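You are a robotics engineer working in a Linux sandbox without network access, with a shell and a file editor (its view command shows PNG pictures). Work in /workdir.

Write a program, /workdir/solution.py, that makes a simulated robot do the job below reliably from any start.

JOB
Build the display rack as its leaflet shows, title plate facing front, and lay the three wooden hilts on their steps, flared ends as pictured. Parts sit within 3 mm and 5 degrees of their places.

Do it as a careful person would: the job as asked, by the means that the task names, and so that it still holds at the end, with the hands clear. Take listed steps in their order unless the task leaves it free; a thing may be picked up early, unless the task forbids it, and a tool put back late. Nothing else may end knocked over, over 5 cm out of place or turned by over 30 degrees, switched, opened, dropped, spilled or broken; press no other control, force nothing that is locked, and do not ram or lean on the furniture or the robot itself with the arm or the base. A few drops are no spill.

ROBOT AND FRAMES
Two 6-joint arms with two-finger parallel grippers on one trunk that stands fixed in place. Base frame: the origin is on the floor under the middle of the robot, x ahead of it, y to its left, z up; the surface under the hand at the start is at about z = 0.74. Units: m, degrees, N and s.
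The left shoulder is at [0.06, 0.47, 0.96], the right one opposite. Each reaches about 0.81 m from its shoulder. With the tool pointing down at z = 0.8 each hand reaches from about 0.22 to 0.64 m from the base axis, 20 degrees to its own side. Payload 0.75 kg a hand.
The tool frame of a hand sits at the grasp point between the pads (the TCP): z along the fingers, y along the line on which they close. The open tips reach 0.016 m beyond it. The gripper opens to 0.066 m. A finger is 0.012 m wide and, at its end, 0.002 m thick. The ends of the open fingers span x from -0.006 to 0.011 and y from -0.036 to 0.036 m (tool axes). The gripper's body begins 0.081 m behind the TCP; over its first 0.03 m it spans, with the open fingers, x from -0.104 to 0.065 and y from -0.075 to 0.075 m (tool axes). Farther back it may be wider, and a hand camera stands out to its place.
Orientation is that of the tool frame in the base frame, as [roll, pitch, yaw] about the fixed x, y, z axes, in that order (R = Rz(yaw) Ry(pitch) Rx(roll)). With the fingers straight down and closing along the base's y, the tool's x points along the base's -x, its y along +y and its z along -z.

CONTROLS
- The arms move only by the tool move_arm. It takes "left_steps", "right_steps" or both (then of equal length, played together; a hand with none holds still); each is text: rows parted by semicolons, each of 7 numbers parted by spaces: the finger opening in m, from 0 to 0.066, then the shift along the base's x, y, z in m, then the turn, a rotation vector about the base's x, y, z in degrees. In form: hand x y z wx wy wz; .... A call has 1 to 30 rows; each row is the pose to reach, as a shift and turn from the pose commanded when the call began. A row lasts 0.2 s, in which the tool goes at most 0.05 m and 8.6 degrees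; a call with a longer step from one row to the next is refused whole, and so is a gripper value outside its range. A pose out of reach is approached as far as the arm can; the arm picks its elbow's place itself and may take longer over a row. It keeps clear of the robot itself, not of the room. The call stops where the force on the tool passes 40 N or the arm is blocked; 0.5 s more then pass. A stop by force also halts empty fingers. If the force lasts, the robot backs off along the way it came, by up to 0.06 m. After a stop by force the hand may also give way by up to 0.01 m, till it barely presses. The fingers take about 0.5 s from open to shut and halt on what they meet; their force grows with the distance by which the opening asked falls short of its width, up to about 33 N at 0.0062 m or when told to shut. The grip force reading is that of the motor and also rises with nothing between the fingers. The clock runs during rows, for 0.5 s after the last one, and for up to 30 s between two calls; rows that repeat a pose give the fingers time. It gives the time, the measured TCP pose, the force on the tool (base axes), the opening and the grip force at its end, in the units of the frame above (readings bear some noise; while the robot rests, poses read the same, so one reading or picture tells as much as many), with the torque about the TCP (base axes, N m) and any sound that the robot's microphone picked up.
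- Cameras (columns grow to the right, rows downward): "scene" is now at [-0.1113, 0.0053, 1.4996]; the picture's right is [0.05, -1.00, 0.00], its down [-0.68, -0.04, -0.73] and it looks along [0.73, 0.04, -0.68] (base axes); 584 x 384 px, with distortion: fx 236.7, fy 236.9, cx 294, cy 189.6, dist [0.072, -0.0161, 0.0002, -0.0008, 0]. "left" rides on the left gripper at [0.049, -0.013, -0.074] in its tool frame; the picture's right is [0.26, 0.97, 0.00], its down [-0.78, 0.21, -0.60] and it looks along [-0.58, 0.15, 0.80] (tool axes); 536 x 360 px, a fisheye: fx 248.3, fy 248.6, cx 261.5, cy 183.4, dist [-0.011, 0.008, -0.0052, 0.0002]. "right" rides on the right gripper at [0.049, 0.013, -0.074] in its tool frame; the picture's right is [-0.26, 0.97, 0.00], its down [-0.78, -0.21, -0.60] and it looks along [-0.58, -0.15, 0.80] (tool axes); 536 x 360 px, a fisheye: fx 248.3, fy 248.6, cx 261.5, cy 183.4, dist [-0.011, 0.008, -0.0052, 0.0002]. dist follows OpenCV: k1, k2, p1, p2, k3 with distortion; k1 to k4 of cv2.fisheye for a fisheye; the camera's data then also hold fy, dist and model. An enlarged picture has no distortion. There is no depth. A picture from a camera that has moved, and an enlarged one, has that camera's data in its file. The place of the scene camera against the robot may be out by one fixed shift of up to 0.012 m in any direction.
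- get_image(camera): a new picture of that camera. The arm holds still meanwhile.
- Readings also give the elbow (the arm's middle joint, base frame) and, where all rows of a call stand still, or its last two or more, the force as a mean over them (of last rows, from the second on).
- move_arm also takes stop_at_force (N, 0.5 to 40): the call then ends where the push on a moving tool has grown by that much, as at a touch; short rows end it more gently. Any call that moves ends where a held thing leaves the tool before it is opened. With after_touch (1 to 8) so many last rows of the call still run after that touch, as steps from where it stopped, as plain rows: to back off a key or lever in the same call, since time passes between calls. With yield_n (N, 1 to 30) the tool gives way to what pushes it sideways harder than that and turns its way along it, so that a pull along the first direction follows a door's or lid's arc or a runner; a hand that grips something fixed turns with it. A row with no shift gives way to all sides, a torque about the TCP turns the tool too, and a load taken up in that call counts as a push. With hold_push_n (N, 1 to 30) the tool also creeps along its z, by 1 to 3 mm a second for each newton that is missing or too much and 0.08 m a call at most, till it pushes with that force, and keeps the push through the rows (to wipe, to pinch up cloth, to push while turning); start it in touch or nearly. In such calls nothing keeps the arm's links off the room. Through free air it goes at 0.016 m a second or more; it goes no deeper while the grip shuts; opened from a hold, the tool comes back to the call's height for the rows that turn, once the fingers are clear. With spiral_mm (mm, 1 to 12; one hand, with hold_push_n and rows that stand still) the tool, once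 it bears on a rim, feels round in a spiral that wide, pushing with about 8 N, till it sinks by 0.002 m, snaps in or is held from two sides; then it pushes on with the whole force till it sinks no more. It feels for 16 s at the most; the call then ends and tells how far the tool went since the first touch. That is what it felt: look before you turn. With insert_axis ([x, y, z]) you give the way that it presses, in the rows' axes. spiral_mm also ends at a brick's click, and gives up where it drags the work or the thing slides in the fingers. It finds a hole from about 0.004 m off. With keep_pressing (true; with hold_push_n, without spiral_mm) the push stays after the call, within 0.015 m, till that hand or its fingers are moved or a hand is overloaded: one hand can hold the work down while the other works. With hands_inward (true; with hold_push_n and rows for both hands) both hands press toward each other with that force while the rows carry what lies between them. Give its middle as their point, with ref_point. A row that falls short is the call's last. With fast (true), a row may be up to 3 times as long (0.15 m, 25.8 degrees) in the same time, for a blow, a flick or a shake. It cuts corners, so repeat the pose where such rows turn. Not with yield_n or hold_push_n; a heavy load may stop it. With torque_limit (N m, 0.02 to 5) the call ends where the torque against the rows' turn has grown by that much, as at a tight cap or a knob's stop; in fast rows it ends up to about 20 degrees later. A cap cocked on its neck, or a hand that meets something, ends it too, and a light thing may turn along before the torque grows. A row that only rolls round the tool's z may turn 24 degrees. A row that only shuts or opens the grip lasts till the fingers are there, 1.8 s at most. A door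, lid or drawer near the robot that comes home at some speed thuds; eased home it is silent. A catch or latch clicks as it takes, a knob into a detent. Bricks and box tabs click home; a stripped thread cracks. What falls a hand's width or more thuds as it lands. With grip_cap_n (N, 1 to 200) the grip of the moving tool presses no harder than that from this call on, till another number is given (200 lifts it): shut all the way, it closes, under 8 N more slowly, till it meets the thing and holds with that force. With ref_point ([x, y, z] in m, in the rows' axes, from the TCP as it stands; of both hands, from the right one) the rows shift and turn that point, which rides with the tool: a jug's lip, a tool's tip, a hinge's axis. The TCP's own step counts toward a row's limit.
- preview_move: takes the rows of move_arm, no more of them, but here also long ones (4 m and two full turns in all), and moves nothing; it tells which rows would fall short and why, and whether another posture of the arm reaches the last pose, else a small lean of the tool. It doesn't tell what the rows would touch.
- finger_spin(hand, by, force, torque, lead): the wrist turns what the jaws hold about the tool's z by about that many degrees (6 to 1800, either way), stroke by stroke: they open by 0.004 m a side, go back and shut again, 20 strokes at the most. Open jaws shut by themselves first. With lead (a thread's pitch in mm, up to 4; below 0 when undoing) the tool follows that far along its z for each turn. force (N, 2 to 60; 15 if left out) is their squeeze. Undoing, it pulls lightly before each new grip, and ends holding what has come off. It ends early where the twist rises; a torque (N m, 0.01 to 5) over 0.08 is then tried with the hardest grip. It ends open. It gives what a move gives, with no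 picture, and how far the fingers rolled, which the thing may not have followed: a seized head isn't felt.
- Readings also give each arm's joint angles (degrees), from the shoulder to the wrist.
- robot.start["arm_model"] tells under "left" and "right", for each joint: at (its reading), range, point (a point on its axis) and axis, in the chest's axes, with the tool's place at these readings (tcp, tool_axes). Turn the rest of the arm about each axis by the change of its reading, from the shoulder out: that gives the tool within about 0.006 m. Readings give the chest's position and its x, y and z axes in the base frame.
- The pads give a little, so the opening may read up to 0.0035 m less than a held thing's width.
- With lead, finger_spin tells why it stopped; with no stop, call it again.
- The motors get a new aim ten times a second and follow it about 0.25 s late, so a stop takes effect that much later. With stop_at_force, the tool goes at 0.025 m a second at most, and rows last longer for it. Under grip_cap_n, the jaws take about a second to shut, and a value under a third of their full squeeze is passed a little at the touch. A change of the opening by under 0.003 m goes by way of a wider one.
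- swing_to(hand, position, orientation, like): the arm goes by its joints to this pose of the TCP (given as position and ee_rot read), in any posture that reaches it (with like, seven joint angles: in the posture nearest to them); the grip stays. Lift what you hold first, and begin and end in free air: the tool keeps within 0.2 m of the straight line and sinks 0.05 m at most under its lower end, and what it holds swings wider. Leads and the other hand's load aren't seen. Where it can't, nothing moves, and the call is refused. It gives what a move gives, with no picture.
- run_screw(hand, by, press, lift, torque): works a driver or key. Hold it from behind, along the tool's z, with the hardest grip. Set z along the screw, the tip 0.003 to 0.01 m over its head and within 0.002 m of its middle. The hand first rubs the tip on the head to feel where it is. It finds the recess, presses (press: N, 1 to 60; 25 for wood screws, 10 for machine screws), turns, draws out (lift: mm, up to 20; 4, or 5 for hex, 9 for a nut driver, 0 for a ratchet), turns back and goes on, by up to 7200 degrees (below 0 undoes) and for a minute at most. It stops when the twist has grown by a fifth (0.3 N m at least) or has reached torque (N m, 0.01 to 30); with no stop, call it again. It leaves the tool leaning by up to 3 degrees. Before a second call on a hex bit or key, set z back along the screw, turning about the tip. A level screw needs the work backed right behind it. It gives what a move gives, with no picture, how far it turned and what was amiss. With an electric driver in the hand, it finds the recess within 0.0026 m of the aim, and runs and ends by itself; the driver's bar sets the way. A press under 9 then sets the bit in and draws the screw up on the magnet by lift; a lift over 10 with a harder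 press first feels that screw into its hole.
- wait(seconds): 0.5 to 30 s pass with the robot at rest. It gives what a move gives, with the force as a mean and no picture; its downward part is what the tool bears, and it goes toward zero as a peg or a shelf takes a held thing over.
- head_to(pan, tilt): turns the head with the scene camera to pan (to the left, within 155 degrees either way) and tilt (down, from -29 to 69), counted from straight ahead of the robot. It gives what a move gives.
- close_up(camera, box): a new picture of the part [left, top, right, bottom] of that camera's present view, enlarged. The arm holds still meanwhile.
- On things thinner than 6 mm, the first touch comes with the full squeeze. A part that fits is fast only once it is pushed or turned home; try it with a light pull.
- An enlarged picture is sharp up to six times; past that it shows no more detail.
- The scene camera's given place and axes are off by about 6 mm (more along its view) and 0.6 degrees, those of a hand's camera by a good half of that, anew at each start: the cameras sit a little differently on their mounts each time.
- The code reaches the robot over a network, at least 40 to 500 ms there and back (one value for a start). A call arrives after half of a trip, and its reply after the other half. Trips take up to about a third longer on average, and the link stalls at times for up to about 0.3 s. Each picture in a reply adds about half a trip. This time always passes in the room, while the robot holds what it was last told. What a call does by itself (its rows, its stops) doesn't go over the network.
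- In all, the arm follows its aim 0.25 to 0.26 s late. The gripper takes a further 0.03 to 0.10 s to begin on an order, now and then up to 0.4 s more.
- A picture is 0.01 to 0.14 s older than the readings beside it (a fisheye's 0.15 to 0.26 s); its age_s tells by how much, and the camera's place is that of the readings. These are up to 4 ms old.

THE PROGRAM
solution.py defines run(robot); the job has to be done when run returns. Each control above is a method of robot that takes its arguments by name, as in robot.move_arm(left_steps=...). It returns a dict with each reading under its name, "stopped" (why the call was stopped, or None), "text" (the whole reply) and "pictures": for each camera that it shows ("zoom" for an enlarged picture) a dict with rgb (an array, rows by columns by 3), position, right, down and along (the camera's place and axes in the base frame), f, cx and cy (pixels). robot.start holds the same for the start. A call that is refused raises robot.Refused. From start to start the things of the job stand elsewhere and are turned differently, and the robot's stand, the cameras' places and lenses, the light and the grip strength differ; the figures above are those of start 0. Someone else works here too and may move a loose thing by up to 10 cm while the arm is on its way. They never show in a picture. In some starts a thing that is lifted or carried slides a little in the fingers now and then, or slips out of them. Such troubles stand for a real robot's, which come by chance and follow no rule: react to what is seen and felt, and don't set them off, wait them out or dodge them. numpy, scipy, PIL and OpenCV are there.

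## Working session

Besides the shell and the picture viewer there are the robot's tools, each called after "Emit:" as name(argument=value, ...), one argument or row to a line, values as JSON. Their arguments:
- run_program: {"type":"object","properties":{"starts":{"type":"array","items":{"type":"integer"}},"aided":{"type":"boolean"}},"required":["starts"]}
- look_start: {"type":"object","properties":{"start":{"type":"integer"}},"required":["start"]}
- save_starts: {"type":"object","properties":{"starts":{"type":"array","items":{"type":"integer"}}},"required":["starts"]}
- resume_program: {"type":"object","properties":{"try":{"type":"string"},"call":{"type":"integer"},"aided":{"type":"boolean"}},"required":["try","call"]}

Start 0 reads:
time: 0.0
left_position: [0.3402, 0.413, 1.0183]
left_ee_rot: [179.8, -1.0, 180.0]
left_contact_force: [0.3, -0.1, -0.2]
left_torque: [-0.05, 0.01, 0.01]
left_grip_width: 0.0657
left_finger_force: 0.1
left_joint angles: [11.5, -12.5, 0.0, 111.6, 0.0, 81.9, 11.4]
left_elbow: [0.0496, 0.4689, 1.2667]
right_position: [0.2868, 0.016, 1.0321]
right_ee_rot: [-178.9, -0.6, -179.5]
right_contact_force: [1.1, -0.4, 0.8]
right_torque: [-0.06, 0.02, -0.01]
right_grip_width: 0.0661
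right_finger_force: 0.1
right_joint angles: [65.0, 49.4, 0.0, 16.7, 0.1, 115.2, 64.5]
right_elbow: [0.1737, -0.2285, 1.112]
chest position: [0.0, 0.0001, 0.9602]
chest axes: [[1.0, -0.0002, 0.0], [0.0002, 1.0, 0.0], [0.0, 0.0, 1.0]]
head pan, tilt: [3.1, 43.1]
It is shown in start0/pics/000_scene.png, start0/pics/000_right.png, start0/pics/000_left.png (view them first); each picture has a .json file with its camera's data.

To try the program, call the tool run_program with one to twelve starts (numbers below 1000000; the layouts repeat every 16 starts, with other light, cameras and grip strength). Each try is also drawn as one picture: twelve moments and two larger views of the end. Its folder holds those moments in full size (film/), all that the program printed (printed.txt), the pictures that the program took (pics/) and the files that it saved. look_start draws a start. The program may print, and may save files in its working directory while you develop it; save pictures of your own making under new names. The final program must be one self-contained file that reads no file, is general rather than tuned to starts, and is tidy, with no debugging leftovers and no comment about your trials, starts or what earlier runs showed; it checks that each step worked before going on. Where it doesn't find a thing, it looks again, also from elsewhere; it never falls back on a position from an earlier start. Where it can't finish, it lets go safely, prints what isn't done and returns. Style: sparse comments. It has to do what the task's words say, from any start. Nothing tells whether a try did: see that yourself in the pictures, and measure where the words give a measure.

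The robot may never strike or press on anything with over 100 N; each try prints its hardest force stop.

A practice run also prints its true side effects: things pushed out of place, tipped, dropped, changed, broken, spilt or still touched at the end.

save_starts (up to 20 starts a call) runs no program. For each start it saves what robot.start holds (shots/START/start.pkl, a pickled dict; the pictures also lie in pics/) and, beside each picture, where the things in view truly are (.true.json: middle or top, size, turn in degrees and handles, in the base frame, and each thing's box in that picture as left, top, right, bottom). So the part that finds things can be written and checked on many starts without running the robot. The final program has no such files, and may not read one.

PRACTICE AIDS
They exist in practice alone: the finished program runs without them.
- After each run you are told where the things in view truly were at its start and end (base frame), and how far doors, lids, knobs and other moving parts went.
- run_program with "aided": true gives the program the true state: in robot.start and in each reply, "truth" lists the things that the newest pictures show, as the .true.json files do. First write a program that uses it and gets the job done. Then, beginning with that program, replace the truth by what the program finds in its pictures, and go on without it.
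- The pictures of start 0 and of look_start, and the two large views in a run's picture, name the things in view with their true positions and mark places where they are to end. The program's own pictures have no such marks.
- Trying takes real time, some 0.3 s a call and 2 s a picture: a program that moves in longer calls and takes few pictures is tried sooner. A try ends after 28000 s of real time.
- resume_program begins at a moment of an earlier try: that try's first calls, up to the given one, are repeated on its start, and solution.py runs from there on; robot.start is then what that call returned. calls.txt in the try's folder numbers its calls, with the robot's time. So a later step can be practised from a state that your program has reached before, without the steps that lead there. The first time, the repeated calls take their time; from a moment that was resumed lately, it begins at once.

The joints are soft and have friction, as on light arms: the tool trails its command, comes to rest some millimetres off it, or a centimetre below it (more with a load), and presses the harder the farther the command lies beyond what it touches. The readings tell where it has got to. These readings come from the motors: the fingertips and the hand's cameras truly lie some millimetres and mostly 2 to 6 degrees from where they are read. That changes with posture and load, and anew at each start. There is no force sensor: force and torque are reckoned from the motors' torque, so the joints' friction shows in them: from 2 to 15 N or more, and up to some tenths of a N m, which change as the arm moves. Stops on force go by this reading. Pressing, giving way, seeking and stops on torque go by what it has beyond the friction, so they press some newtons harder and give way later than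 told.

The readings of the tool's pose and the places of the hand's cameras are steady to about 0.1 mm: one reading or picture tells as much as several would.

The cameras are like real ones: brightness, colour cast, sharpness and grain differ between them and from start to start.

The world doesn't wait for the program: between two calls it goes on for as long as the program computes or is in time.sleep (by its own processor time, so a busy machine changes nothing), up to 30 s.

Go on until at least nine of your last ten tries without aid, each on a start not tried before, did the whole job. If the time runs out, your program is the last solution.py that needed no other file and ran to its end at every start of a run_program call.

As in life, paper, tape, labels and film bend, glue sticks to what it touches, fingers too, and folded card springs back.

```bash
cd /workdir; ls -laR . | head -50; cat start0/pics/*.json; nproc; free -g; python3 -c "import cv2, scipy, numpy; print(cv2.__version__, scipy.__version__, numpy.__version__)"; pip list 2>/dev/null
```

```text
.:
total 16
drwxr-xr-x  4 agent agent 4096 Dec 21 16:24 .
drwxr-xr-x 22 root  root  4096 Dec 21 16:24 ..
drwxr-xr-x  2 agent agent 4096 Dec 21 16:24 pics
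drwxr-xr-x  3 agent agent 4096 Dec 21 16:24 start0

./pics:
total 8
drwxr-xr-x 2 agent agent 4096 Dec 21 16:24 .
drwxr-xr-x 4 agent agent 4096 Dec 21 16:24 ..

./start0:
total 12
drwxr-xr-x 3 agent agent 4096 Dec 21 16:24 .
drwxr-xr-x 4 agent agent 4096 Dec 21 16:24 ..
drwxr-xr-x 2 agent agent 4096 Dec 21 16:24 pics

./start0/pics:
total 840
drwxr-xr-x 2 agent agent   4096 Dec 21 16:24 .
drwxr-xr-x 3 agent agent   4096 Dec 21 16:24 ..
-rw-r--r-- 1 agent agent    271 Jan  1  1970 000_left.json
-rw-r--r-- 1 agent agent 271588 Jan  1  1970 000_left.png
-rw-r--r-- 1 agent agent    273 Jan  1  1970 000_right.json
-rw-r--r-- 1 agent agent 280833 Jan  1  1970 000_right.png
-rw-r--r-- 1 agent agent    276 Jan  1  1970 000_scene.json
-rw-r--r-- 1 agent agent 282614 Jan  1  1970 000_scene.png
{"position": [0.2934, 0.4008, 1.0936], "right": [-0.2564, 0.9665, 0.0082], "down": [0.7851, 0.2033, 0.585], "along": [0.5637, 0.1564, -0.811], "f": 248.3, "cx": 261.5, "cy": 183.4, "fy": 248.6, "dist": [-0.011, 0.008, -0.0052, 0.0002], "model": "fisheye", "age_s": 0.249}{"position": [0.2395, 0.0307, 1.1065], "right": [0.2472, 0.9687, -0.0209], "down": [0.7831, -0.187, 0.5931], "along": [0.5706, -0.163, -0.8049], "f": 248.3, "cx": 261.5, "cy": 183.4, "fy": 248.6, "dist": [-0.011, 0.008, -0.0052, 0.0002], "model": "fisheye", "age_s": 0.238}{"position": [-0.1113, 0.0053, 1.4996], "right": [0.0547, -0.9985, 0.0], "down": [-0.6819, -0.0373, -0.7305], "along": [0.7294, 0.0399, -0.683], "f": 236.7, "cx": 294.0, "cy": 189.6, "fy": 236.9, "dist": [0.072, -0.0161, 0.0002, -0.0008, 0], "model": "radial", "age_s": 0.037}2
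               total        used        free      shared  buff/cache   available
Mem:               3           0           3           0           0           3
Swap:              0           0           0
4.12.0 1.16.1 2.3.5
```

View /workdir/start0/pics/000_scene.png

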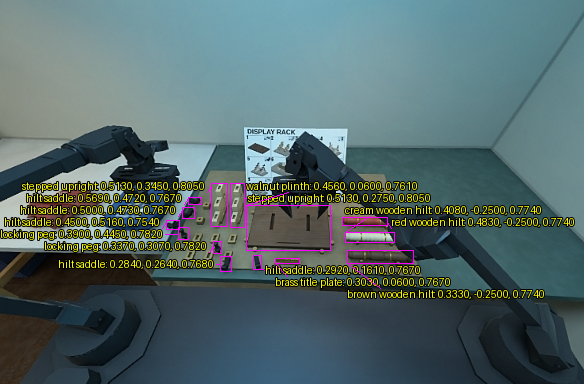

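View /workdir/start0/pics/000_right.png

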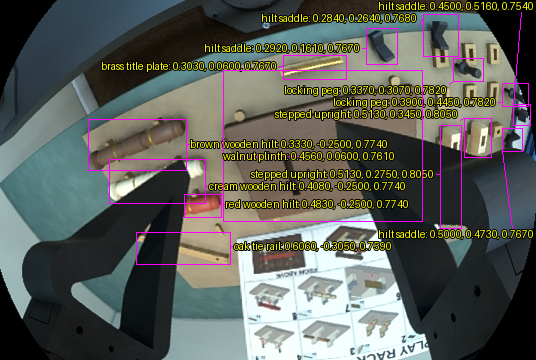

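View /workdir/start0/pics/000_left.png

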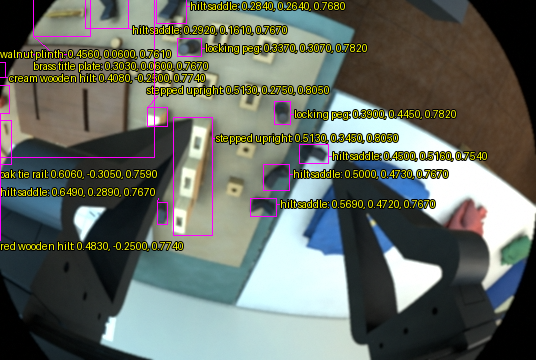

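Emit:
save_starts(
  starts=[0,1,2,3,4,5,6,7,8,9,10,11,12,13,14,15],
)

```text
shots/0: start.pkl, pics/000_scene.true.json, pics/000_right.true.json, pics/000_left.true.json
shots/1: start.pkl, pics/000_scene.true.json, pics/000_right.true.json, pics/000_left.true.json
shots/2: start.pkl, pics/000_scene.true.json, pics/000_right.true.json, pics/000_left.true.json
shots/3: start.pkl, pics/000_scene.true.json, pics/000_right.true.json, pics/000_left.true.json
shots/4: start.pkl, pics/000_scene.true.json, pics/000_right.true.json, pics/000_left.true.json
shots/5: start.pkl, pics/000_scene.true.json, pics/000_right.true.json, pics/000_left.true.json
shots/6: start.pkl, pics/000_scene.true.json, pics/000_right.true.json, pics/000_left.true.json
shots/7: start.pkl, pics/000_scene.true.json, pics/000_right.true.json, pics/000_left.true.json
shots/8: start.pkl, pics/000_scene.true.json, pics/000_right.true.json, pics/000_left.true.json
shots/9: start.pkl, pics/000_scene.true.json, pics/000_right.true.json, pics/000_left.true.json
shots/10: start.pkl, pics/000_scene.true.json, pics/000_right.true.json, pics/000_left.true.json
shots/11: start.pkl, pics/000_scene.true.json, pics/000_right.true.json, pics/000_left.true.json
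shots/12: start.pkl, pics/000_scene.true.json, pics/000_right.true.json, pics/000_left.true.json
shots/13: start.pkl, pics/000_scene.true.json, pics/000_right.true.json, pics/000_left.true.json
shots/14: start.pkl, pics/000_scene.true.json, pics/000_right.true.json, pics/000_left.true.json
shots/15: start.pkl, pics/000_scene.true.json, pics/000_right.true.json, pics/000_left.true.json
```

Emit:
look_start(
  start=1,
)

```text
time: 0.0
left_position: [0.3296, 0.3301, 1.061]
left_ee_rot: [179.5, -0.9, -180.0]
left_contact_force: [0.1, 0.1, -0.5]
left_torque: [-0.02, -0.02, 0.04]
left_grip_width: 0.0658
left_finger_force: 0.0
left_joint angles: [27.4, -9.8, 0.0, 100.7, 0.0, 90.1, 27.3]
left_elbow: [0.0681, 0.465, 1.2639]
right_position: [0.2871, -0.0212, 1.0412]
right_ee_rot: [-178.8, -0.6, -179.5]
right_contact_force: [0.4, -1.0, 0.0]
right_torque: [-0.01, -0.01, -0.01]
right_grip_width: 0.0658
right_finger_force: 0.1
right_joint angles: [63.2, 33.3, 0.0, 44.7, 0.1, 103.4, 62.6]
right_elbow: [0.1577, -0.2763, 1.1778]
chest position: [-0.0001, -0.0001, 0.9599]
chest axes: [[1.0, 0.0, 0.0], [0.0, 1.0, 0.0], [0.0, 0.0, 1.0]]
head pan, tilt: [1.9, 43.1]
pictures: runs/002_start1/pics/000_scene.png, runs/002_start1/pics/000_right.png, runs/002_start1/pics/000_left.png
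```

```bash
cd /workdir; ls -R shots/0 runs; cat shots/0/pics/000_scene.true.json; echo; python3 -c "
import pickle
s=pickle.load(open('shots/0/start.pkl','rb'))
for k,v in s.items():
    if k!='pictures': print(k, ':', v)
    else:
        for c,p in v.items(): print(c,{a:(b if a!='rgb' else b.shape) for a,b in p.items()})
"
```

```text
runs:
002_start1

runs/002_start1:
pics

runs/002_start1/pics:
000_left.json
000_left.png
000_right.json
000_right.png
000_scene.json
000_scene.png

shots/0:
pics
start.pkl

shots/0/pics:
000_left.json
000_left.png
000_left.true.json
000_right.json
000_right.png
000_right.true.json
000_scene.json
000_scene.png
000_scene.true.json
{"time_s": 0.0, "things": [{"name": "stepped upright", "centre": [0.513, 0.275, 0.805], "size": [0.019, 0.15, 0.105], "yaw": -90.0, "tilt": 0, "foot_top_z": [0.753, 0.858], "box": [230, 183, 244, 227]}, {"name": "stepped upright", "centre": [0.513, 0.345, 0.805], "size": [0.019, 0.15, 0.105], "yaw": -90.0, "tilt": 0, "foot_top_z": [0.753, 0.858], "box": [211, 183, 227, 226]}, {"name": "oak tie rail", "centre": [0.606, -0.305, 0.759], "size": [0.232, 0.024, 0.014], "yaw": -122.0, "tilt": 0, "foot_top_z": [0.752, 0.766]}, {"name": "locking peg", "centre": [0.337, 0.307, 0.782], "size": [0.021, 0.021, 0.06], "yaw": -108.0, "tilt": 0, "foot_top_z": [0.752, 0.812], "box": [213, 241, 221, 253]}, {"name": "locking peg", "centre": [0.39, 0.445, 0.782], "size": [0.021, 0.021, 0.06], "yaw": -73.0, "tilt": 0, "foot_top_z": [0.752, 0.812], "box": [178, 227, 188, 239]}, {"name": "hilt saddle", "centre": [0.284, 0.264, 0.768], "size": [0.016, 0.042, 0.031], "yaw": 83.0, "tilt": 3, "foot_top_z": [0.751, 0.784], "box": [220, 256, 231, 271]}, {"name": "hilt saddle", "centre": [0.292, 0.161, 0.767], "size": [0.016, 0.042, 0.031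], "yaw": -70.0, "tilt": 0, "foot_top_z": [0.752, 0.783], "box": [253, 255, 261, 269]}, {"name": "hilt saddle", "centre": [0.45, 0.516, 0.754], "size": [0.016, 0.042, 0.031], "yaw": 179.0, "tilt": 29, "foot_top_z": [0.73, 0.778], "box": [166, 220, 179, 229]}, {"name": "hilt saddle", "centre": [0.649, 0.289, 0.767], "size": [0.016, 0.042, 0.031], "yaw": -85.0, "tilt": 0, "foot_top_z": [0.752, 0.783]}, {"name": "hilt saddle", "centre": [0.569, 0.472, 0.767], "size": [0.016, 0.042, 0.031], "yaw": 2.0, "tilt": 0, "foot_top_z": [0.752, 0.783], "box": [188, 197, 201, 204]}, {"name": "hilt saddle", "centre": [0.5, 0.473, 0.767], "size": [0.016, 0.042, 0.031], "yaw": 59.0, "tilt": 0, "foot_top_z": [0.752, 0.783], "box": [182, 207, 194, 218]}, {"name": "brass title plate", "centre": [0.303, 0.06, 0.767], "size": [0.08, 0.003, 0.03], "yaw": -90.0, "tilt": 0, "foot_top_z": [0.752, 0.782], "box": [275, 258, 299, 263]}, {"name": "cream wooden hilt", "centre": [0.408, -0.25, 0.774], "size": [0.21, 0.038, 0.038], "yaw": -90.0, "tilt": 0, "foot_top_z": [0.755, 0.793], "box": [345, 232, 394, 242]}, {"name": "red wooden hilt", "centre": [0.483, -0.25, 0.774], "size": [0.21, 0.038, 0.038], "yaw": -90.0, "tilt": 0, "foot_top_z": [0.755, 0.793], "box": [342, 217, 387, 225]}, {"name": "brown wooden hilt", "centre": [0.333, -0.25, 0.774], "size": [0.21, 0.038, 0.038], "yaw": -90.0, "tilt": 0, "foot_top_z": [0.755, 0.793], "box": [347, 250, 413, 263]}, {"name": "walnut plinth", "centre": [0.456, 0.06, 0.761], "size": [0.3, 0.195, 0.019], "yaw": -90.0, "tilt": 0, "foot_top_z": [0.752, 0.771], "box": [246, 205, 330, 250]}]}
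stopped : None
text : time: 0.0
left_position: [0.3402, 0.413, 1.0183]
left_ee_rot: [179.8, -1.0, 180.0]
left_contact_force: [0.3, -0.1, -0.2]
left_torque: [-0.05, 0.01, 0.01]
left_grip_width: 0.0657
left_finger_force: 0.1
left_joint angles: [11.5, -12.5, 0.0, 111.6, 0.0, 81.9, 11.4]
left_elbow: [0.0496, 0.4689, 1.2667]
right_position: [0.2868, 0.016, 1.0321]
right_ee_rot: [-178.9, -0.6, -179.5]
right_contact_force: [1.1, -0.4, 0.8]
right_torque: [-0.06, 0.02, -0.01]
right_grip_width: 0.0661
right_finger_force: 0.1
right_joint angles: [65.0, 49.4, 0.0, 16.7, 0.1, 115.2, 64.5]
right_elbow: [0.1737, -0.2285, 1.112]
chest position: [0.0, 0.0001, 0.9602]
chest axes: [[1.0, -0.0002, 0.0], [0.0002, 1.0, 0.0], [0.0, 0.0, 1.0]]
head pan, tilt: [3.1, 43.1]
time : 0.0
left_position : [0.3402, 0.413, 1.0183]
left_ee_rot : [179.8, -1.0, 180.0]
left_contact_force : [0.3, -0.1, -0.2]
left_torque : [-0.05, 0.01, 0.01]
left_grip_width : 0.0657
left_finger_force : 0.1
left_joint angles : [11.5, -12.5, 0.0, 111.6, 0.0, 81.9, 11.4]
left_elbow : [0.0496, 0.4689, 1.2667]
right_position : [0.2868, 0.016, 1.0321]
right_ee_rot : [-178.9, -0.6, -179.5]
right_contact_force : [1.1, -0.4, 0.8]
right_torque : [-0.06, 0.02, -0.01]
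right_grip_width : 0.0661
right_finger_force : 0.1
right_joint angles : [65.0, 49.4, 0.0, 16.7, 0.1, 115.2, 64.5]
right_elbow : [0.1737, -0.2285, 1.112]
chest position : [0.0, 0.0001, 0.9602]
chest axes : [[1.0, -0.0002, 0.0], [0.0002, 1.0, 0.0], [0.0, 0.0, 1.0]]
head pan, tilt : [3.1, 43.1]
scene {'position': array([-0.1113,  0.0053,  1.4996]), 'right': array([ 0.0547, -0.9985,  0.    ]), 'down': array([-0.6819, -0.0373, -0.7305]), 'along': array([ 0.7294,  0.0399, -0.683 ]), 'f': 236.7, 'cx': 294.0, 'cy': 189.6, 'fy': 236.9, 'dist': array([ 0.072 , -0.0161,  0.0002, -0.0008,  0.    ]), 'model': 'radial', 'age_s': 0.037, 'rgb': (384, 584, 3)}
right {'position': array([0.2395, 0.0307, 1.1065]), 'right': array([ 0.2472,  0.9687, -0.0209]), 'down': array([ 0.7831, -0.187 ,  0.5931]), 'along': array([ 0.5706, -0.163 , -0.8049]), 'f': 248.3, 'cx': 261.5, 'cy': 183.4, 'fy': 248.6, 'dist': array([-0.011 ,  0.008 , -0.0052,  0.0002]), 'model': 'fisheye', 'age_s': 0.238, 'rgb': (360, 536, 3)}
left {'position': array([0.2934, 0.4008, 1.0936]), 'right': array([-0.2564,  0.9665,  0.0082]), 'down': array([0.7851, 0.2033, 0.585 ]), 'along': array([ 0.5637,  0.1564, -0.811 ]), 'f': 248.3, 'cx': 261.5, 'cy': 183.4, 'fy': 248.6, 'dist': array([-0.011 ,  0.008 , -0.0052,  0.0002]), 'model': 'fisheye', 'age_s': 0.249, 'rgb': (360, 536, 3)}
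arm_model : {'left': {'at': [11.49, -12.51, 0.0, 111.63, 0.01, 81.9, 11.44], 'range': [[-175.0, 175.0], [-104.0, 70.0], [0.0, 0.0], [2.0, 178.0], [-175.0, 175.0], [-105.0, 126.0], [-175.0, 175.0]], 'point': [[0.06, 0.47, -0.048], [0.06, 0.47, 0.0], [0.06, 0.47, 0.0], [0.0533, 0.4714, 0.3058], [0.2468, 0.432, 0.2741], [0.3435, 0.4124, 0.2582], [0.3417, 0.4127, 0.1535]], 'axis': [[0.0, 0.0, -1.0], [0.1992, 0.98, 0.0], [0.0, 0.0, 0.0], [0.1992, 0.98, 0.0], [-0.9676, 0.1967, 0.1585], [0.1992, 0.98, -0.0001], [0.0175, -0.0034, 0.9998]], 'slides': [False, False, False, False, False, False, False], 'tcp': [0.3401, 0.413, 0.0585], 'tool_axes': [[-0.9999, 0.0, 0.0167], [0.0, 1.0, 0.0034], [-0.0167, 0.0034, -0.9999]]}, 'right': {'at': [64.97, 49.36, 0.0, 16.72, 0.08, 115.2, 64.46], 'range': [[-175.0, 175.0], [-104.0, 70.0], [0.0, 0.0], [2.0, 178.0], [-175.0, 175.0], [-105.0, 126.0], [-175.0, 175.0]], 'point': [[0.06, -0.47, -0.0481], [0.06, -0.47, 0.0], [0.06, -0.47, 0.0], [0.1727, -0.2286, 0.1502], [0.2501, -0.0629, 0.2313], [0.2887, 0.0199, 0.2718], [0.2876, 0.0178, 0.1671]], 'axis': [[0.0, 0.0, 1.0], [-0.9061, 0.4231, 0.0], [0.0, 0.0, 0.0], [-0.9061, 0.4231, 0.0], [0.3867, 0.8283, 0.4054], [-0.9063, 0.4226, 0.0012], [-0.0106, -0.0197, -0.9998]], 'slides': [False, False, False, False, False, False, False], 'tcp': [0.2867, 0.016, 0.0721], 'tool_axes': [[-0.9999, -0.0086, 0.0099], [-0.0088, 0.9998, -0.0196], [-0.0098, -0.0197, -0.9998]]}}
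```

View /workdir/runs/002_start1/pics/000_scene.png

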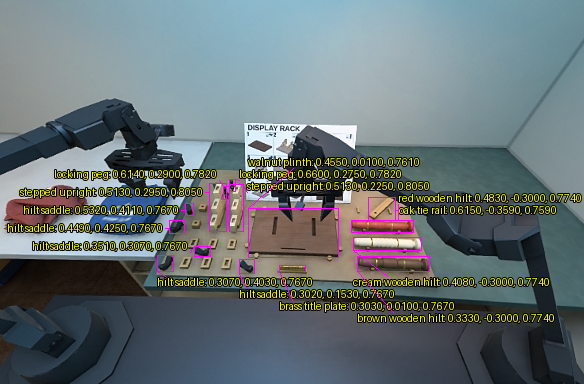

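```bash
cd /workdir; cat > solution.py <<'E'
import numpy as np
def rows(d,n,g=0.066):
    return ";".join("%f %f %f %f 0 0 0"%(g,*(np.array(d)*(i+1)/n)) for i in range(n))
def run(robot):
    s=robot.start
    r=robot.move_arm(right_steps=rows(np.array([0.25,-0.45,1.05])-s['right_position'],14), left_steps=rows(np.array([0.25,0.55,1.08])-s['left_position'],14))
    print(r['text']); print(r.keys())
    r=robot.get_image(camera='scene')
    print(r['text'])
    for b in ([240,120,355,195],[240,122,298,160],[294,122,352,160],[240,148,298,186],[294,148,352,186],[240,165,298,203],[294,165,352,203],[240,195,340,275],[160,175,260,275],[330,185,430,275]):
        r=robot.close_up(camera='scene',box=b)
        print(r['text'], {k:(v if k!='rgb' else v.shape) for k,v in r['pictures']['zoom'].items()})
E
python3 - <<'E'
import json
for s in range(16):
    T={}
    print('---',s)
    seen=[]
    for c in ('scene','left','right'):
        for t in json.load(open(f'/workdir/shots/{s}/pics/000_{c}.true.json'))['things']:
            k=(t['name'],tuple(t['centre']))
            if k not in seen:
                seen.append(k); print(t['name'],t['centre'],t['yaw'],t['tilt'], {a:b for a,b in t.items() if a not in ('name','centre','size','yaw','tilt','foot_top_z','box')} or '')
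E
```

```text
--- 0
stepped upright [0.513, 0.275, 0.805] -90.0 0 
stepped upright [0.513, 0.345, 0.805] -90.0 0 
oak tie rail [0.606, -0.305, 0.759] -122.0 0 
locking peg [0.337, 0.307, 0.782] -108.0 0 
locking peg [0.39, 0.445, 0.782] -73.0 0 
hilt saddle [0.284, 0.264, 0.768] 83.0 3 
hilt saddle [0.292, 0.161, 0.767] -70.0 0 
hilt saddle [0.45, 0.516, 0.754] 179.0 29 
hilt saddle [0.649, 0.289, 0.767] -85.0 0 
hilt saddle [0.569, 0.472, 0.767] 2.0 0 
hilt saddle [0.5, 0.473, 0.767] 59.0 0 
brass title plate [0.303, 0.06, 0.767] -90.0 0 
cream wooden hilt [0.408, -0.25, 0.774] -90.0 0 
red wooden hilt [0.483, -0.25, 0.774] -90.0 0 
brown wooden hilt [0.333, -0.25, 0.774] -90.0 0 
walnut plinth [0.456, 0.06, 0.761] -90.0 0 
--- 1
stepped upright [0.513, 0.225, 0.805] -90.0 0 
stepped upright [0.513, 0.295, 0.805] -90.0 0 
oak tie rail [0.615, -0.359, 0.759] -44.0 0 
locking peg [0.66, 0.275, 0.782] -118.0 0 
locking peg [0.614, 0.29, 0.782] -1.0 0 
hilt saddle [0.351, 0.307, 0.767] 170.0 0 
hilt saddle [0.307, 0.403, 0.767] 70.0 0 
hilt saddle [0.449, 0.425, 0.767] -119.0 0 
hilt saddle [0.654, 0.337, 0.767] 129.0 0 
hilt saddle [0.302, 0.153, 0.767] 149.0 0 
hilt saddle [0.532, 0.411, 0.767] -62.0 0 
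brass title plate [0.303, 0.01, 0.767] -90.0 0 
cream wooden hilt [0.408, -0.3, 0.774] -90.0 0 
red wooden hilt [0.483, -0.3, 0.774] -90.0 0 
brown wooden hilt [0.333, -0.3, 0.774] -90.0 0 
walnut plinth [0.455, 0.01, 0.761] -90.0 0 
--- 2
stepped upright [0.463, 0.125, 0.805] -90.0 0 
stepped upright [0.463, 0.195, 0.805] -90.0 0 
oak tie rail [0.518, -0.395, 0.769] -90.0 0 
locking peg [0.238, 0.316, 0.782] -163.0 0 
locking peg [0.459, 0.236, 0.782] -32.0 0 
hilt saddle [0.413, 0.325, 0.767] 94.0 0 
hilt saddle [0.235, 0.196, 0.767] -179.0 0 
hilt saddle [0.577, 0.317, 0.767] -135.0 0 
hilt saddle [0.282, 0.066, 0.76] 97.0 90 
hilt saddle [0.601, 0.164, 0.767] -86.0 0 
hilt saddle [0.332, 0.296, 0.767] 96.0 0 
brass title plate [0.253, -0.09, 0.767] -90.0 0 
cream wooden hilt [0.358, -0.4, 0.774] -90.0 0 
red wooden hilt [0.433, -0.4, 0.774] -90.0 0 
brown wooden hilt [0.283, -0.4, 0.774] -90.0 0 
walnut plinth [0.405, -0.09, 0.761] -90.0 0 
--- 3
stepped upright [0.613, 0.225, 0.805] -90.0 0 
stepped upright [0.613, 0.295, 0.805] -90.0 0 
oak tie rail [0.639, -0.389, 0.759] 86.0 0 
locking peg [0.363, 0.264, 0.77] -114.0 0 
locking peg [0.411, 0.304, 0.782] -64.0 0 
hilt saddle [0.582, 0.415, 0.767] 4.0 0 
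hilt saddle [0.473, 0.475, 0.748] 135.0 90 
hilt saddle [0.391, 0.115, 0.767] 129.0 0 
hilt saddle [0.694, 0.371, 0.767] -55.0 0 
hilt saddle [0.459, 0.292, 0.768] -152.0 7 
hilt saddle [0.584, 0.33, 0.767] 81.0 0 
brass title plate [0.403, 0.01, 0.767] -90.0 0 
cream wooden hilt [0.508, -0.3, 0.774] -90.0 0 
red wooden hilt [0.583, -0.3, 0.774] -90.0 0 
brown wooden hilt [0.433, -0.3, 0.774] -90.0 0 
walnut plinth [0.556, 0.01, 0.761] -90.0 0 
--- 4
stepped upright [0.513, 0.175, 0.805] -90.0 0 
stepped upright [0.513, 0.245, 0.805] -90.0 0 
oak tie rail [0.568, -0.345, 0.769] -90.0 0 
locking peg [0.325, 0.379, 0.782] 43.0 0 
locking peg [0.632, 0.33, 0.782] 30.0 0 
hilt saddle [0.484, 0.364, 0.767] -87.0 0 
hilt saddle [0.634, 0.274, 0.767] 172.0 0 
hilt saddle [0.403, 0.326, 0.768] 27.0 3 
hilt saddle [0.361, 0.298, 0.767] -5.0 0 
hilt saddle [0.562, 0.357, 0.767] 73.0 0 
hilt saddle [0.285, 0.043, 0.767] 178.0 0 
brass title plate [0.303, -0.04, 0.767] -90.0 0 
cream wooden hilt [0.408, -0.35, 0.774] -90.0 0 
red wooden hilt [0.483, -0.35, 0.774] -90.0 0 
brown wooden hilt [0.333, -0.35, 0.774] -90.0 0 
walnut plinth [0.455, -0.04, 0.761] -90.0 0 
--- 5
stepped upright [0.513, 0.125, 0.805] -90.0 0 
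stepped upright [0.513, 0.195, 0.805] -90.0 0 
oak tie rail [0.568, -0.395, 0.769] -90.0 0 
locking peg [0.4, 0.202, 0.782] -38.0 0 
locking peg [0.53, 0.233, 0.782] -173.0 0 
hilt saddle [0.295, -0.167, 0.767] -89.0 0 
hilt saddle [0.261, 0.296, 0.755] -167.0 0 
hilt saddle [0.259, 0.164, 0.755] 176.0 0 
hilt saddle [0.626, 0.216, 0.767] 66.0 0 
hilt saddle [0.559, 0.324, 0.767] 135.0 0 
hilt saddle [0.386, 0.308, 0.767] 24.0 0 
brass title plate [0.303, -0.09, 0.767] -90.0 0 
cream wooden hilt [0.408, -0.4, 0.774] -90.0 0 
red wooden hilt [0.483, -0.4, 0.774] -90.0 0 
brown wooden hilt [0.32, -0.42, 0.775] 108.0 2 
walnut plinth [0.455, -0.09, 0.761] -90.0 0 
--- 6
stepped upright [0.463, 0.275, 0.805] -90.0 0 
stepped upright [0.463, 0.345, 0.805] -90.0 0 
oak tie rail [0.518, -0.245, 0.769] -90.0 0 
locking peg [0.575, 0.372, 0.782] -151.0 0 
locking peg [0.481, 0.442, 0.782] 106.0 0 
hilt saddle [0.244, 0.439, 0.767] -88.0 0 
hilt saddle [0.418, 0.379, 0.767] 82.0 0 
hilt saddle [0.329, 0.464, 0.767] 147.0 0 
hilt saddle [0.445, 0.471, 0.767] 0.0 0 
hilt saddle [0.271, 0.219, 0.767] -143.0 0 
hilt saddle [0.232, 0.285, 0.768] 88.0 3 
brass title plate [0.253, 0.06, 0.767] -90.0 0 
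cream wooden hilt [0.358, -0.25, 0.774] -90.0 0 
red wooden hilt [0.433, -0.25, 0.774] -90.0 0 
brown wooden hilt [0.283, -0.25, 0.774] -90.0 0 
walnut plinth [0.406, 0.06, 0.761] -90.0 0 
--- 7
stepped upright [0.513, 0.175, 0.805] -90.0 0 
stepped upright [0.513, 0.245, 0.805] -90.0 0 
oak tie rail [0.568, -0.345, 0.769] -90.0 0 
locking peg [0.614, 0.225, 0.782] 99.0 0 
locking peg [0.395, 0.152, 0.782] -22.0 0 
hilt saddle [0.431, 0.418, 0.748] 64.0 90 
hilt saddle [0.281, 0.197, 0.767] -51.0 0 
hilt saddle [0.328, 0.143, 0.768] -9.0 3 
hilt saddle [0.335, 0.337, 0.767] 88.0 0 
hilt saddle [0.638, 0.295, 0.767] 95.0 0 
hilt saddle [0.657, 0.219, 0.767] 31.0 0 
brass title plate [0.303, -0.04, 0.767] -90.0 0 
cream wooden hilt [0.408, -0.35, 0.774] -90.0 0 
red wooden hilt [0.483, -0.35, 0.774] -90.0 0 
brown wooden hilt [0.333, -0.35, 0.774] -90.0 0 
walnut plinth [0.456, -0.04, 0.761] -90.0 0 
--- 8
stepped upright [0.513, 0.275, 0.805] -90.0 0 
stepped upright [0.513, 0.345, 0.805] -90.0 0 
oak tie rail [0.568, -0.245, 0.769] -90.0 0 
locking peg [0.353, 0.385, 0.782] 81.0 0 
locking peg [0.259, 0.285, 0.77] -48.0 0 
hilt saddle [0.361, 0.303, 0.767] -89.0 0 
hilt saddle [0.371, 0.445, 0.767] 85.0 0 
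hilt saddle [0.287, 0.459, 0.767] -29.0 0 
hilt saddle [0.324, 0.183, 0.767] 86.0 0 
hilt saddle [0.665, 0.331, 0.767] -14.0 0 
hilt saddle [0.501, 0.389, 0.767] 175.0 0 
brass title plate [0.303, 0.06, 0.767] -90.0 0 
cream wooden hilt [0.408, -0.25, 0.774] -90.0 0 
red wooden hilt [0.483, -0.25, 0.774] -90.0 0 
brown wooden hilt [0.333, -0.25, 0.774] -90.0 0 
walnut plinth [0.456, 0.06, 0.761] -90.0 0 
--- 9
stepped upright [0.663, 0.175, 0.805] -90.0 0 
stepped upright [0.663, 0.245, 0.805] -90.0 0 
oak tie rail [0.79, -0.409, 0.759] -77.0 0 
locking peg [0.468, 0.267, 0.782] 71.0 0 
locking peg [0.492, 0.16, 0.782] -173.0 0 
hilt saddle [0.656, 0.421, 0.748] 91.0 90 
hilt saddle [0.585, 0.409, 0.748] -114.0 90 
hilt saddle [0.465, 0.08, 0.767] 2.0 0 
hilt saddle [0.45, 0.028, 0.767] 110.0 0 
hilt saddle [0.454, 0.143, 0.768] 9.0 3 
hilt saddle [0.779, 0.294, 0.767] -138.0 0 
brass title plate [0.453, -0.04, 0.767] -90.0 0 
cream wooden hilt [0.558, -0.35, 0.774] -90.0 0 
red wooden hilt [0.633, -0.35, 0.774] -90.0 0 
brown wooden hilt [0.483, -0.35, 0.774] -90.0 0 
walnut plinth [0.605, -0.04, 0.761] -90.0 0 
--- 10
stepped upright [0.513, 0.225, 0.805] -90.0 0 
stepped upright [0.513, 0.295, 0.805] -90.0 0 
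oak tie rail [0.628, -0.357, 0.759] -56.0 0 
locking peg [0.341, 0.237, 0.782] 10.0 0 
locking peg [0.604, 0.396, 0.782] 126.0 0 
hilt saddle [0.282, 0.139, 0.767] 39.0 0 
hilt saddle [0.425, 0.456, 0.755] 110.0 0 
hilt saddle [0.282, 0.429, 0.767] 21.0 0 
hilt saddle [0.439, 0.378, 0.767] 16.0 0 
hilt saddle [0.3, 0.194, 0.768] 157.0 3 
hilt saddle [0.283, 0.28, 0.768] -33.0 3 
brass title plate [0.303, 0.01, 0.767] -90.0 0 
cream wooden hilt [0.408, -0.3, 0.774] -90.0 0 
red wooden hilt [0.483, -0.3, 0.774] -90.0 0 
brown wooden hilt [0.333, -0.3, 0.774] -90.0 0 
walnut plinth [0.456, 0.01, 0.761] -90.0 0 
--- 11
stepped upright [0.563, 0.275, 0.805] -90.0 0 
stepped upright [0.563, 0.345, 0.805] -90.0 0 
oak tie rail [0.646, -0.314, 0.759] 63.0 0 
locking peg [0.493, 0.238, 0.782] 94.0 0 
locking peg [0.577, 0.473, 0.782] -121.0 0 
hilt saddle [0.532, 0.438, 0.767] -88.0 0 
hilt saddle [0.443, 0.533, 0.748] 71.0 90 
hilt saddle [0.465, 0.453, 0.767] -15.0 0 
hilt saddle [0.68, 0.443, 0.767] 35.0 0 
hilt saddle [0.355, 0.447, 0.767] 55.0 0 
hilt saddle [0.687, 0.316, 0.767] 18.0 0 
brass title plate [0.353, 0.06, 0.767] -90.0 0 
cream wooden hilt [0.458, -0.25, 0.774] -90.0 0 
red wooden hilt [0.533, -0.25, 0.774] -90.0 0 
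brown wooden hilt [0.383, -0.25, 0.774] -90.0 0 
walnut plinth [0.505, 0.06, 0.761] -90.0 0 
--- 12
stepped upright [0.513, 0.175, 0.805] -90.0 0 
stepped upright [0.513, 0.245, 0.805] -90.0 0 
oak tie rail [0.635, -0.346, 0.759] -25.0 0 
locking peg [0.304, 0.346, 0.782] 49.0 0 
locking peg [0.613, 0.304, 0.782] -99.0 0 
hilt saddle [0.449, 0.358, 0.767] -55.0 0 
hilt saddle [0.586, 0.409, 0.748] 152.0 90 
hilt saddle [0.292, 0.193, 0.767] 107.0 0 
hilt saddle [0.314, 0.065, 0.767] -55.0 0 
hilt saddle [0.39, 0.235, 0.768] -90.0 0 
hilt saddle [0.509, 0.345, 0.767] -76.0 0 
brass title plate [0.303, -0.04, 0.767] -90.0 0 
cream wooden hilt [0.408, -0.35, 0.774] -90.0 0 
red wooden hilt [0.483, -0.35, 0.774] -90.0 0 
brown wooden hilt [0.333, -0.35, 0.774] -90.0 0 
walnut plinth [0.455, -0.04, 0.761] -90.0 0 
--- 13
stepped upright [0.513, 0.225, 0.805] -90.0 0 
stepped upright [0.513, 0.295, 0.805] -90.0 0 
oak tie rail [0.649, -0.274, 0.759] 3.0 0 
locking peg [0.524, 0.412, 0.782] -177.0 0 
locking peg [0.371, 0.436, 0.77] 19.0 0 
hilt saddle [0.326, 0.416, 0.767] 152.0 0 
hilt saddle [0.261, 0.418, 0.755] 171.0 0 
hilt saddle [0.477, 0.338, 0.767] 71.0 0 
hilt saddle [0.377, 0.319, 0.767] -94.0 0 
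hilt saddle [0.474, 0.445, 0.756] -38.0 3 
hilt saddle [0.639, 0.347, 0.767] -10.0 0 
brass title plate [0.303, 0.01, 0.767] -90.0 0 
cream wooden hilt [0.408, -0.3, 0.774] -90.0 0 
red wooden hilt [0.483, -0.3, 0.774] -90.0 0 
brown wooden hilt [0.333, -0.3, 0.774] -90.0 0 
walnut plinth [0.455, 0.01, 0.761] -90.0 0 
--- 14
stepped upright [0.513, 0.175, 0.805] -90.0 0 
stepped upright [0.513, 0.245, 0.805] -90.0 0 
oak tie rail [0.657, -0.338, 0.759] 18.0 0 
locking peg [0.629, 0.228, 0.782] -59.0 0 
locking peg [0.401, 0.264, 0.782] 12.0 0 
hilt saddle [0.302, 0.115, 0.767] 137.0 0 
hilt saddle [0.446, 0.21, 0.767] -83.0 0 
hilt saddle [0.328, 0.339, 0.767] 101.0 0 
hilt saddle [0.629, 0.334, 0.767] -22.0 0 
hilt saddle [0.476, 0.406, 0.756] 180.0 59 
hilt saddle [0.355, 0.397, 0.755] -88.0 0 
brass title plate [0.303, -0.04, 0.767] -90.0 0 
cream wooden hilt [0.408, -0.35, 0.774] -90.0 0 
red wooden hilt [0.483, -0.35, 0.774] -90.0 0 
brown wooden hilt [0.333, -0.35, 0.774] -90.0 0 
walnut plinth [0.455, -0.04, 0.761] -90.0 0 
--- 15
stepped upright [0.563, 0.225, 0.805] -90.0 0 
stepped upright [0.563, 0.295, 0.805] -90.0 0 
oak tie rail [0.618, -0.295, 0.769] -90.0 0 
locking peg [0.645, 0.404, 0.782] 62.0 0 
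locking peg [0.411, 0.314, 0.782] -130.0 0 
hilt saddle [0.358, 0.409, 0.767] 132.0 0 
hilt saddle [0.305, 0.253, 0.748] 42.0 90 
hilt saddle [0.478, 0.455, 0.748] -68.0 90 
hilt saddle [0.475, 0.374, 0.767] -138.0 0 
hilt saddle [0.418, 0.388, 0.767] -138.0 0 
hilt saddle [0.664, 0.339, 0.767] -58.0 0 
brass title plate [0.353, 0.01, 0.767] -90.0 0 
cream wooden hilt [0.458, -0.3, 0.774] -90.0 0 
red wooden hilt [0.533, -0.3, 0.774] -90.0 0 
brown wooden hilt [0.383, -0.3, 0.774] -90.0 0 
walnut plinth [0.505, 0.01, 0.761] -90.0 0 
```

Emit:
run_program(
  starts=[0],
)

```text
start 0: the program ran to its end; ended at 5 s after 12 calls; force stops 0; side effects: none; picture: runs/003_start0/film.png
truly, at the start (base frame, m): stepped upright middle [0.513, 0.275, 0.805], turned -90.0 degrees; stepped upright middle [0.513, 0.345, 0.805], turned -90.0 degrees; oak tie rail middle [0.606, -0.305, 0.759], turned -122.0 degrees; locking peg middle [0.337, 0.307, 0.782], turned -108.0 degrees; locking peg middle [0.39, 0.445, 0.782], turned -73.0 degrees; hilt saddle middle [0.284, 0.264, 0.768], turned 83.0 degrees; hilt saddle middle [0.292, 0.161, 0.767], turned -70.0 degrees; hilt saddle middle [0.45, 0.516, 0.754], turned 179.0 degrees; hilt saddle middle [0.649, 0.289, 0.767], turned -85.0 degrees; hilt saddle middle [0.569, 0.472, 0.767], turned 2.0 degrees; hilt saddle middle [0.5, 0.473, 0.767], turned 59.0 degrees; brass title plate middle [0.303, 0.06, 0.767], turned -90.0 degrees; cream wooden hilt middle [0.408, -0.25, 0.774], turned -90.0 degrees; red wooden hilt middle [0.483, -0.25, 0.774], turned -90.0 degrees; brown wooden hilt middle [0.333, -0.25, 0.774], turned -90.0 degrees; walnut plinth middle [0.456, 0.06, 0.761], turned -90.0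 degrees
truly, at the end (base frame, m): stepped upright middle [0.513, 0.275, 0.805], turned -90.0 degrees; stepped upright middle [0.513, 0.345, 0.805], turned -90.0 degrees; oak tie rail middle [0.606, -0.305, 0.759], turned -122.0 degrees; locking peg middle [0.337, 0.307, 0.782], turned -108.0 degrees; locking peg middle [0.39, 0.445, 0.782], turned -73.0 degrees; hilt saddle middle [0.284, 0.264, 0.768], turned 83.0 degrees; hilt saddle middle [0.292, 0.161, 0.767], turned -70.0 degrees; hilt saddle middle [0.45, 0.516, 0.754], turned 179.0 degrees; hilt saddle middle [0.649, 0.289, 0.767], turned -85.0 degrees; hilt saddle middle [0.569, 0.472, 0.767], turned 2.0 degrees; hilt saddle middle [0.5, 0.473, 0.767], turned 59.0 degrees; brass title plate middle [0.303, 0.06, 0.767], turned -90.0 degrees; cream wooden hilt middle [0.408, -0.25, 0.774], turned -90.0 degrees; red wooden hilt middle [0.483, -0.25, 0.774], turned -90.0 degrees; brown wooden hilt middle [0.333, -0.25, 0.774], turned -90.0 degrees
2, 'cy': 681.2, 'age_s': 0.046, 'rgb': (385, 584, 3)}
10.11 times; it has an f, cx and cy of its own {'position': array([-0.1113,  0.0053,  1.4996]), 'right': array([ 0.0549, -0.9985,  0.    ]), 'down': array([-0.6819, -0.0375, -0.7305]), 'along': array([ 0.7294,  0.0401, -0.683 ]), 'f': 2394.1, 'cx': -0.1, 'cy': 681.2, 'age_s': 0.049, 'rgb': (385, 584, 3)}
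10.10 times; it has an f, cx and cy of its own {'position': array([-0.1113,  0.0053,  1.4996]), 'right': array([ 0.0549, -0.9985,  0.    ]), 'down': array([-0.6819, -0.0375, -0.7305]), 'along': array([ 0.7294,  0.0401, -0.683 ]), 'f': 2390.8, 'cx': 543.3, 'cy': 420.4, 'age_s': 0.052, 'rgb': (385, 584, 3)}
10.10 times; it has an f, cx and cy of its own {'position': array([-0.1113,  0.0053,  1.4996]), 'right': array([ 0.0549, -0.9985,  0.    ]), 'down': array([-0.6819, -0.0375, -0.7305]), 'along': array([ 0.7294,  0.0401, -0.683 ]), 'f': 2390.8, 'cx': -0.1, 'cy': 420.4, 'age_s': 0.055, 'rgb': (385, 584, 3)}
10.10 times; it has an f, cx and cy of its own {'position': array([-0.1113,  0.0053,  1.4996]), 'right': array([ 0.0549, -0.9985,  0.    ]), 'down': array([-0.6819, -0.0375, -0.7305]), 'along': array([ 0.7294,  0.0401, -0.683 ]), 'f': 2390.8, 'cx': 543.3, 'cy': 248.9, 'age_s': 0.034, 'rgb': (385, 584, 3)}
10.10 times; it has an f, cx and cy of its own {'position': array([-0.1113,  0.0053,  1.4996]), 'right': array([ 0.0549, -0.9985,  0.    ]), 'down': array([-0.6819, -0.0375, -0.7305]), 'along': array([ 0.7294,  0.0401, -0.683 ]), 'f': 2390.8, 'cx': -0.1, 'cy': 248.9, 'age_s': 0.027, 'rgb': (385, 584, 3)}
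4.86 times; it has an f, cx and cy of its own {'position': array([-0.1113,  0.0053,  1.4996]), 'right': array([ 0.0549, -0.9985,  0.    ]), 'down': array([-0.6819, -0.0375, -0.7305]), 'along': array([ 0.7294,  0.0401, -0.683 ]), 'f': 1151.3, 'cx': 311.1, 'cy': -26.2, 'age_s': 0.03, 'rgb': (385, 584, 3)}
3.89 times; it has an f, cx and cy of its own {'position': array([-0.1113,  0.0053,  1.4996]), 'right': array([ 0.0549, -0.9985,  0.    ]), 'down': array([-0.6819, -0.0375, -0.7305]), 'along': array([ 0.7294,  0.0401, -0.683 ]), 'f': 920.4, 'cx': 612.1, 'cy': 56.5, 'age_s': 0.033, 'rgb': (385, 584, 3)}
4.33 times; it has an f, cx and cy of its own {'position': array([-0.1113,  0.0053,  1.4996]), 'right': array([ 0.0549, -0.9985,  0.    ]), 'down': array([-0.6819, -0.0375, -0.7305]), 'along': array([ 0.7294,  0.0401, -0.683 ]), 'f': 1023.9, 'cx': -73.7, 'cy': 19.6, 'age_s': 0.046, 'rgb': (385, 584, 3)}
```

```bash
cd /workdir; ls -R runs/003_start0; cat runs/003_start0/calls.txt; head -c 3000 runs/003_start0/printed.txt
```

```text
runs/003_start0:
calls.txt
film
film.png
pics
printed.txt
solution.py

runs/003_start0/film:
00_0s.png
01_0s.png
02_0s.png
03_4s.png
04_4s.png
05_4s.png
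06_4s.png
07_4s.png
08_4s.png
09_5s.png
10_5s.png
11_5s.png

runs/003_start0/pics:
000_left.json
000_left.png
000_right.json
000_right.png
000_scene.json
000_scene.png
002_scene.json
002_scene.png
003_zoom.json
003_zoom.png
004_zoom.json
004_zoom.png
005_zoom.json
005_zoom.png
006_zoom.json
006_zoom.png
007_zoom.json
007_zoom.png
008_zoom.json
008_zoom.png
009_zoom.json
009_zoom.png
010_zoom.json
010_zoom.png
011_zoom.json
011_zoom.png
012_zoom.json
012_zoom.png
1 3.6 s move_arm
2 3.7 s get_image
3 3.8 s close_up
4 4.0 s close_up
5 4.2 s close_up
6 4.4 s close_up
7 4.5 s close_up
8 4.7 s close_up
9 4.9 s close_up
10 5.0 s close_up
11 5.2 s close_up
12 5.4 s close_up
time: 3.6
left_position: [0.2504, 0.5477, 1.0764]
left_ee_rot: [-179.1, -1.4, 180.0]
left_contact_force: [0.0, -1.5, -3.2]
left_torque: [-0.01, -0.1, 0.07]
left_grip_width: 0.0657
left_finger_force: 0.0
left_joint angles: [-22.5, -27.9, 0.0, 113.5, 0.3, 96.1, -22.5]
left_elbow: [-0.0191, 0.4375, 1.2574]
right_position: [0.2528, -0.4494, 1.0615]
right_ee_rot: [179.6, -0.4, -179.6]
right_contact_force: [4.5, 1.6, 3.5]
right_torque: [0.1, -0.1, -0.09]
right_grip_width: 0.0661
right_finger_force: 0.1
right_joint angles: [5.7, -31.2, 0.0, 118.6, 0.4, 93.0, 5.3]
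right_elbow: [-0.0416, -0.4788, 1.2462]
left joints allow a turn about the tool's z of: [150.0, -190.0]
right joints allow a turn about the tool's z of: [170.0, -180.0]
chest position: [0.0, 0.0001, 0.9602]
chest axes: [[1.0, 0.0, 0.0], [0.0, 1.0, 0.0], [0.0, 0.0, 1.0]]
head pan, tilt: [3.1, 43.1]
dict_keys(['stopped', 'text', 'time', 'left_position', 'left_ee_rot', 'left_contact_force', 'left_torque', 'left_grip_width', 'left_finger_force', 'left_joint angles', 'left_elbow', 'right_position', 'right_ee_rot', 'right_contact_force', 'right_torque', 'right_grip_width', 'right_finger_force', 'right_joint angles', 'right_elbow', "left joints allow a turn about the tool's z of", "right joints allow a turn about the tool's z of", 'chest position', 'chest axes', 'head pan, tilt', 'pictures'])
taken
5.10 times; it has an f, cx and cy of its own {'position': array([-0.1113,  0.0053,  1.4996]), 'right': array([ 0.0549, -0.9985,  0.    ]), 'down': array([-0.6819, -0.0375, -0.7305]), 'along': array([ 0.7294,  0.0401, -0.683 ]), 'f': 1206.9, 'cx': 274.3, 'cy': 355.1, 'age_s': 0.033, 'rgb': (385, 584, 3)}
10.11 times; it has an f, cx and cy of its own {'position': array([-0.1113,  0.0053,  1.4996]), 'right': array([ 0.0549, -0.9985,  0.    ]), 'down': array([-0.6819, -0.0375, -0.7305]), 'along': array([ 0.7294,  0.0401, -0.683 ]), 'f': 2394.1, 'cx': 543.2, 'cy': 681.2, 'age_s': 0.046, 'rgb': (385, 584, 3)}
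10.11 times; it has an f, cx and cy of its own {'position': array([-0.1113,  0.0053,  1.4996]), 'right': array([ 0.0549, -0.9985,  0.    ]), 'down': array([-0.6819, -0.0375, -0.7305]), 'along': array([ 0.7294,  0.0401, -0.683 ]), 'f': 2394.1, 'cx': -0.1, 'cy': 681.2, 'age_s': 0.049, 'rgb': (385, 584, 3)}
10.10 times; it has an f, cx and cy of its own {'position': array([-0.1113,  0.0053,  1.4996]), 'right': array([ 0.0549, -0.9985,  0.    ]), 'down': array([-0.6819, -0.0375, -0.7305]), 'along': array([ 0.7294,  0.0401, -0.683 ]), 'f': 2390.8, 'cx': 543.3, 'cy': 420.4, 'age_s': 0.052, 'rgb': (385, 584, 3)}
10.10 times; it has an f, cx and cy of its own {'position': array([-0.1113,  0.0053,  1.4996]), 'right': array([ 0.0549, -0.9985,  0.    ]), 'down': array([-0.6819, -0.0375, -0.7305]), 'along': array([ 0.7294,  0.0401, -0.683 ]), 'f': 2390.8, 'cx': -0.1, 'cy': 420.4, 'age_s': 0.055, 'rgb': (385, 584, 3)}
10.10 times; it has an f, cx and cy of its own {'position': array([-0.1113,  0.0053,  1.4996]), 'right
```

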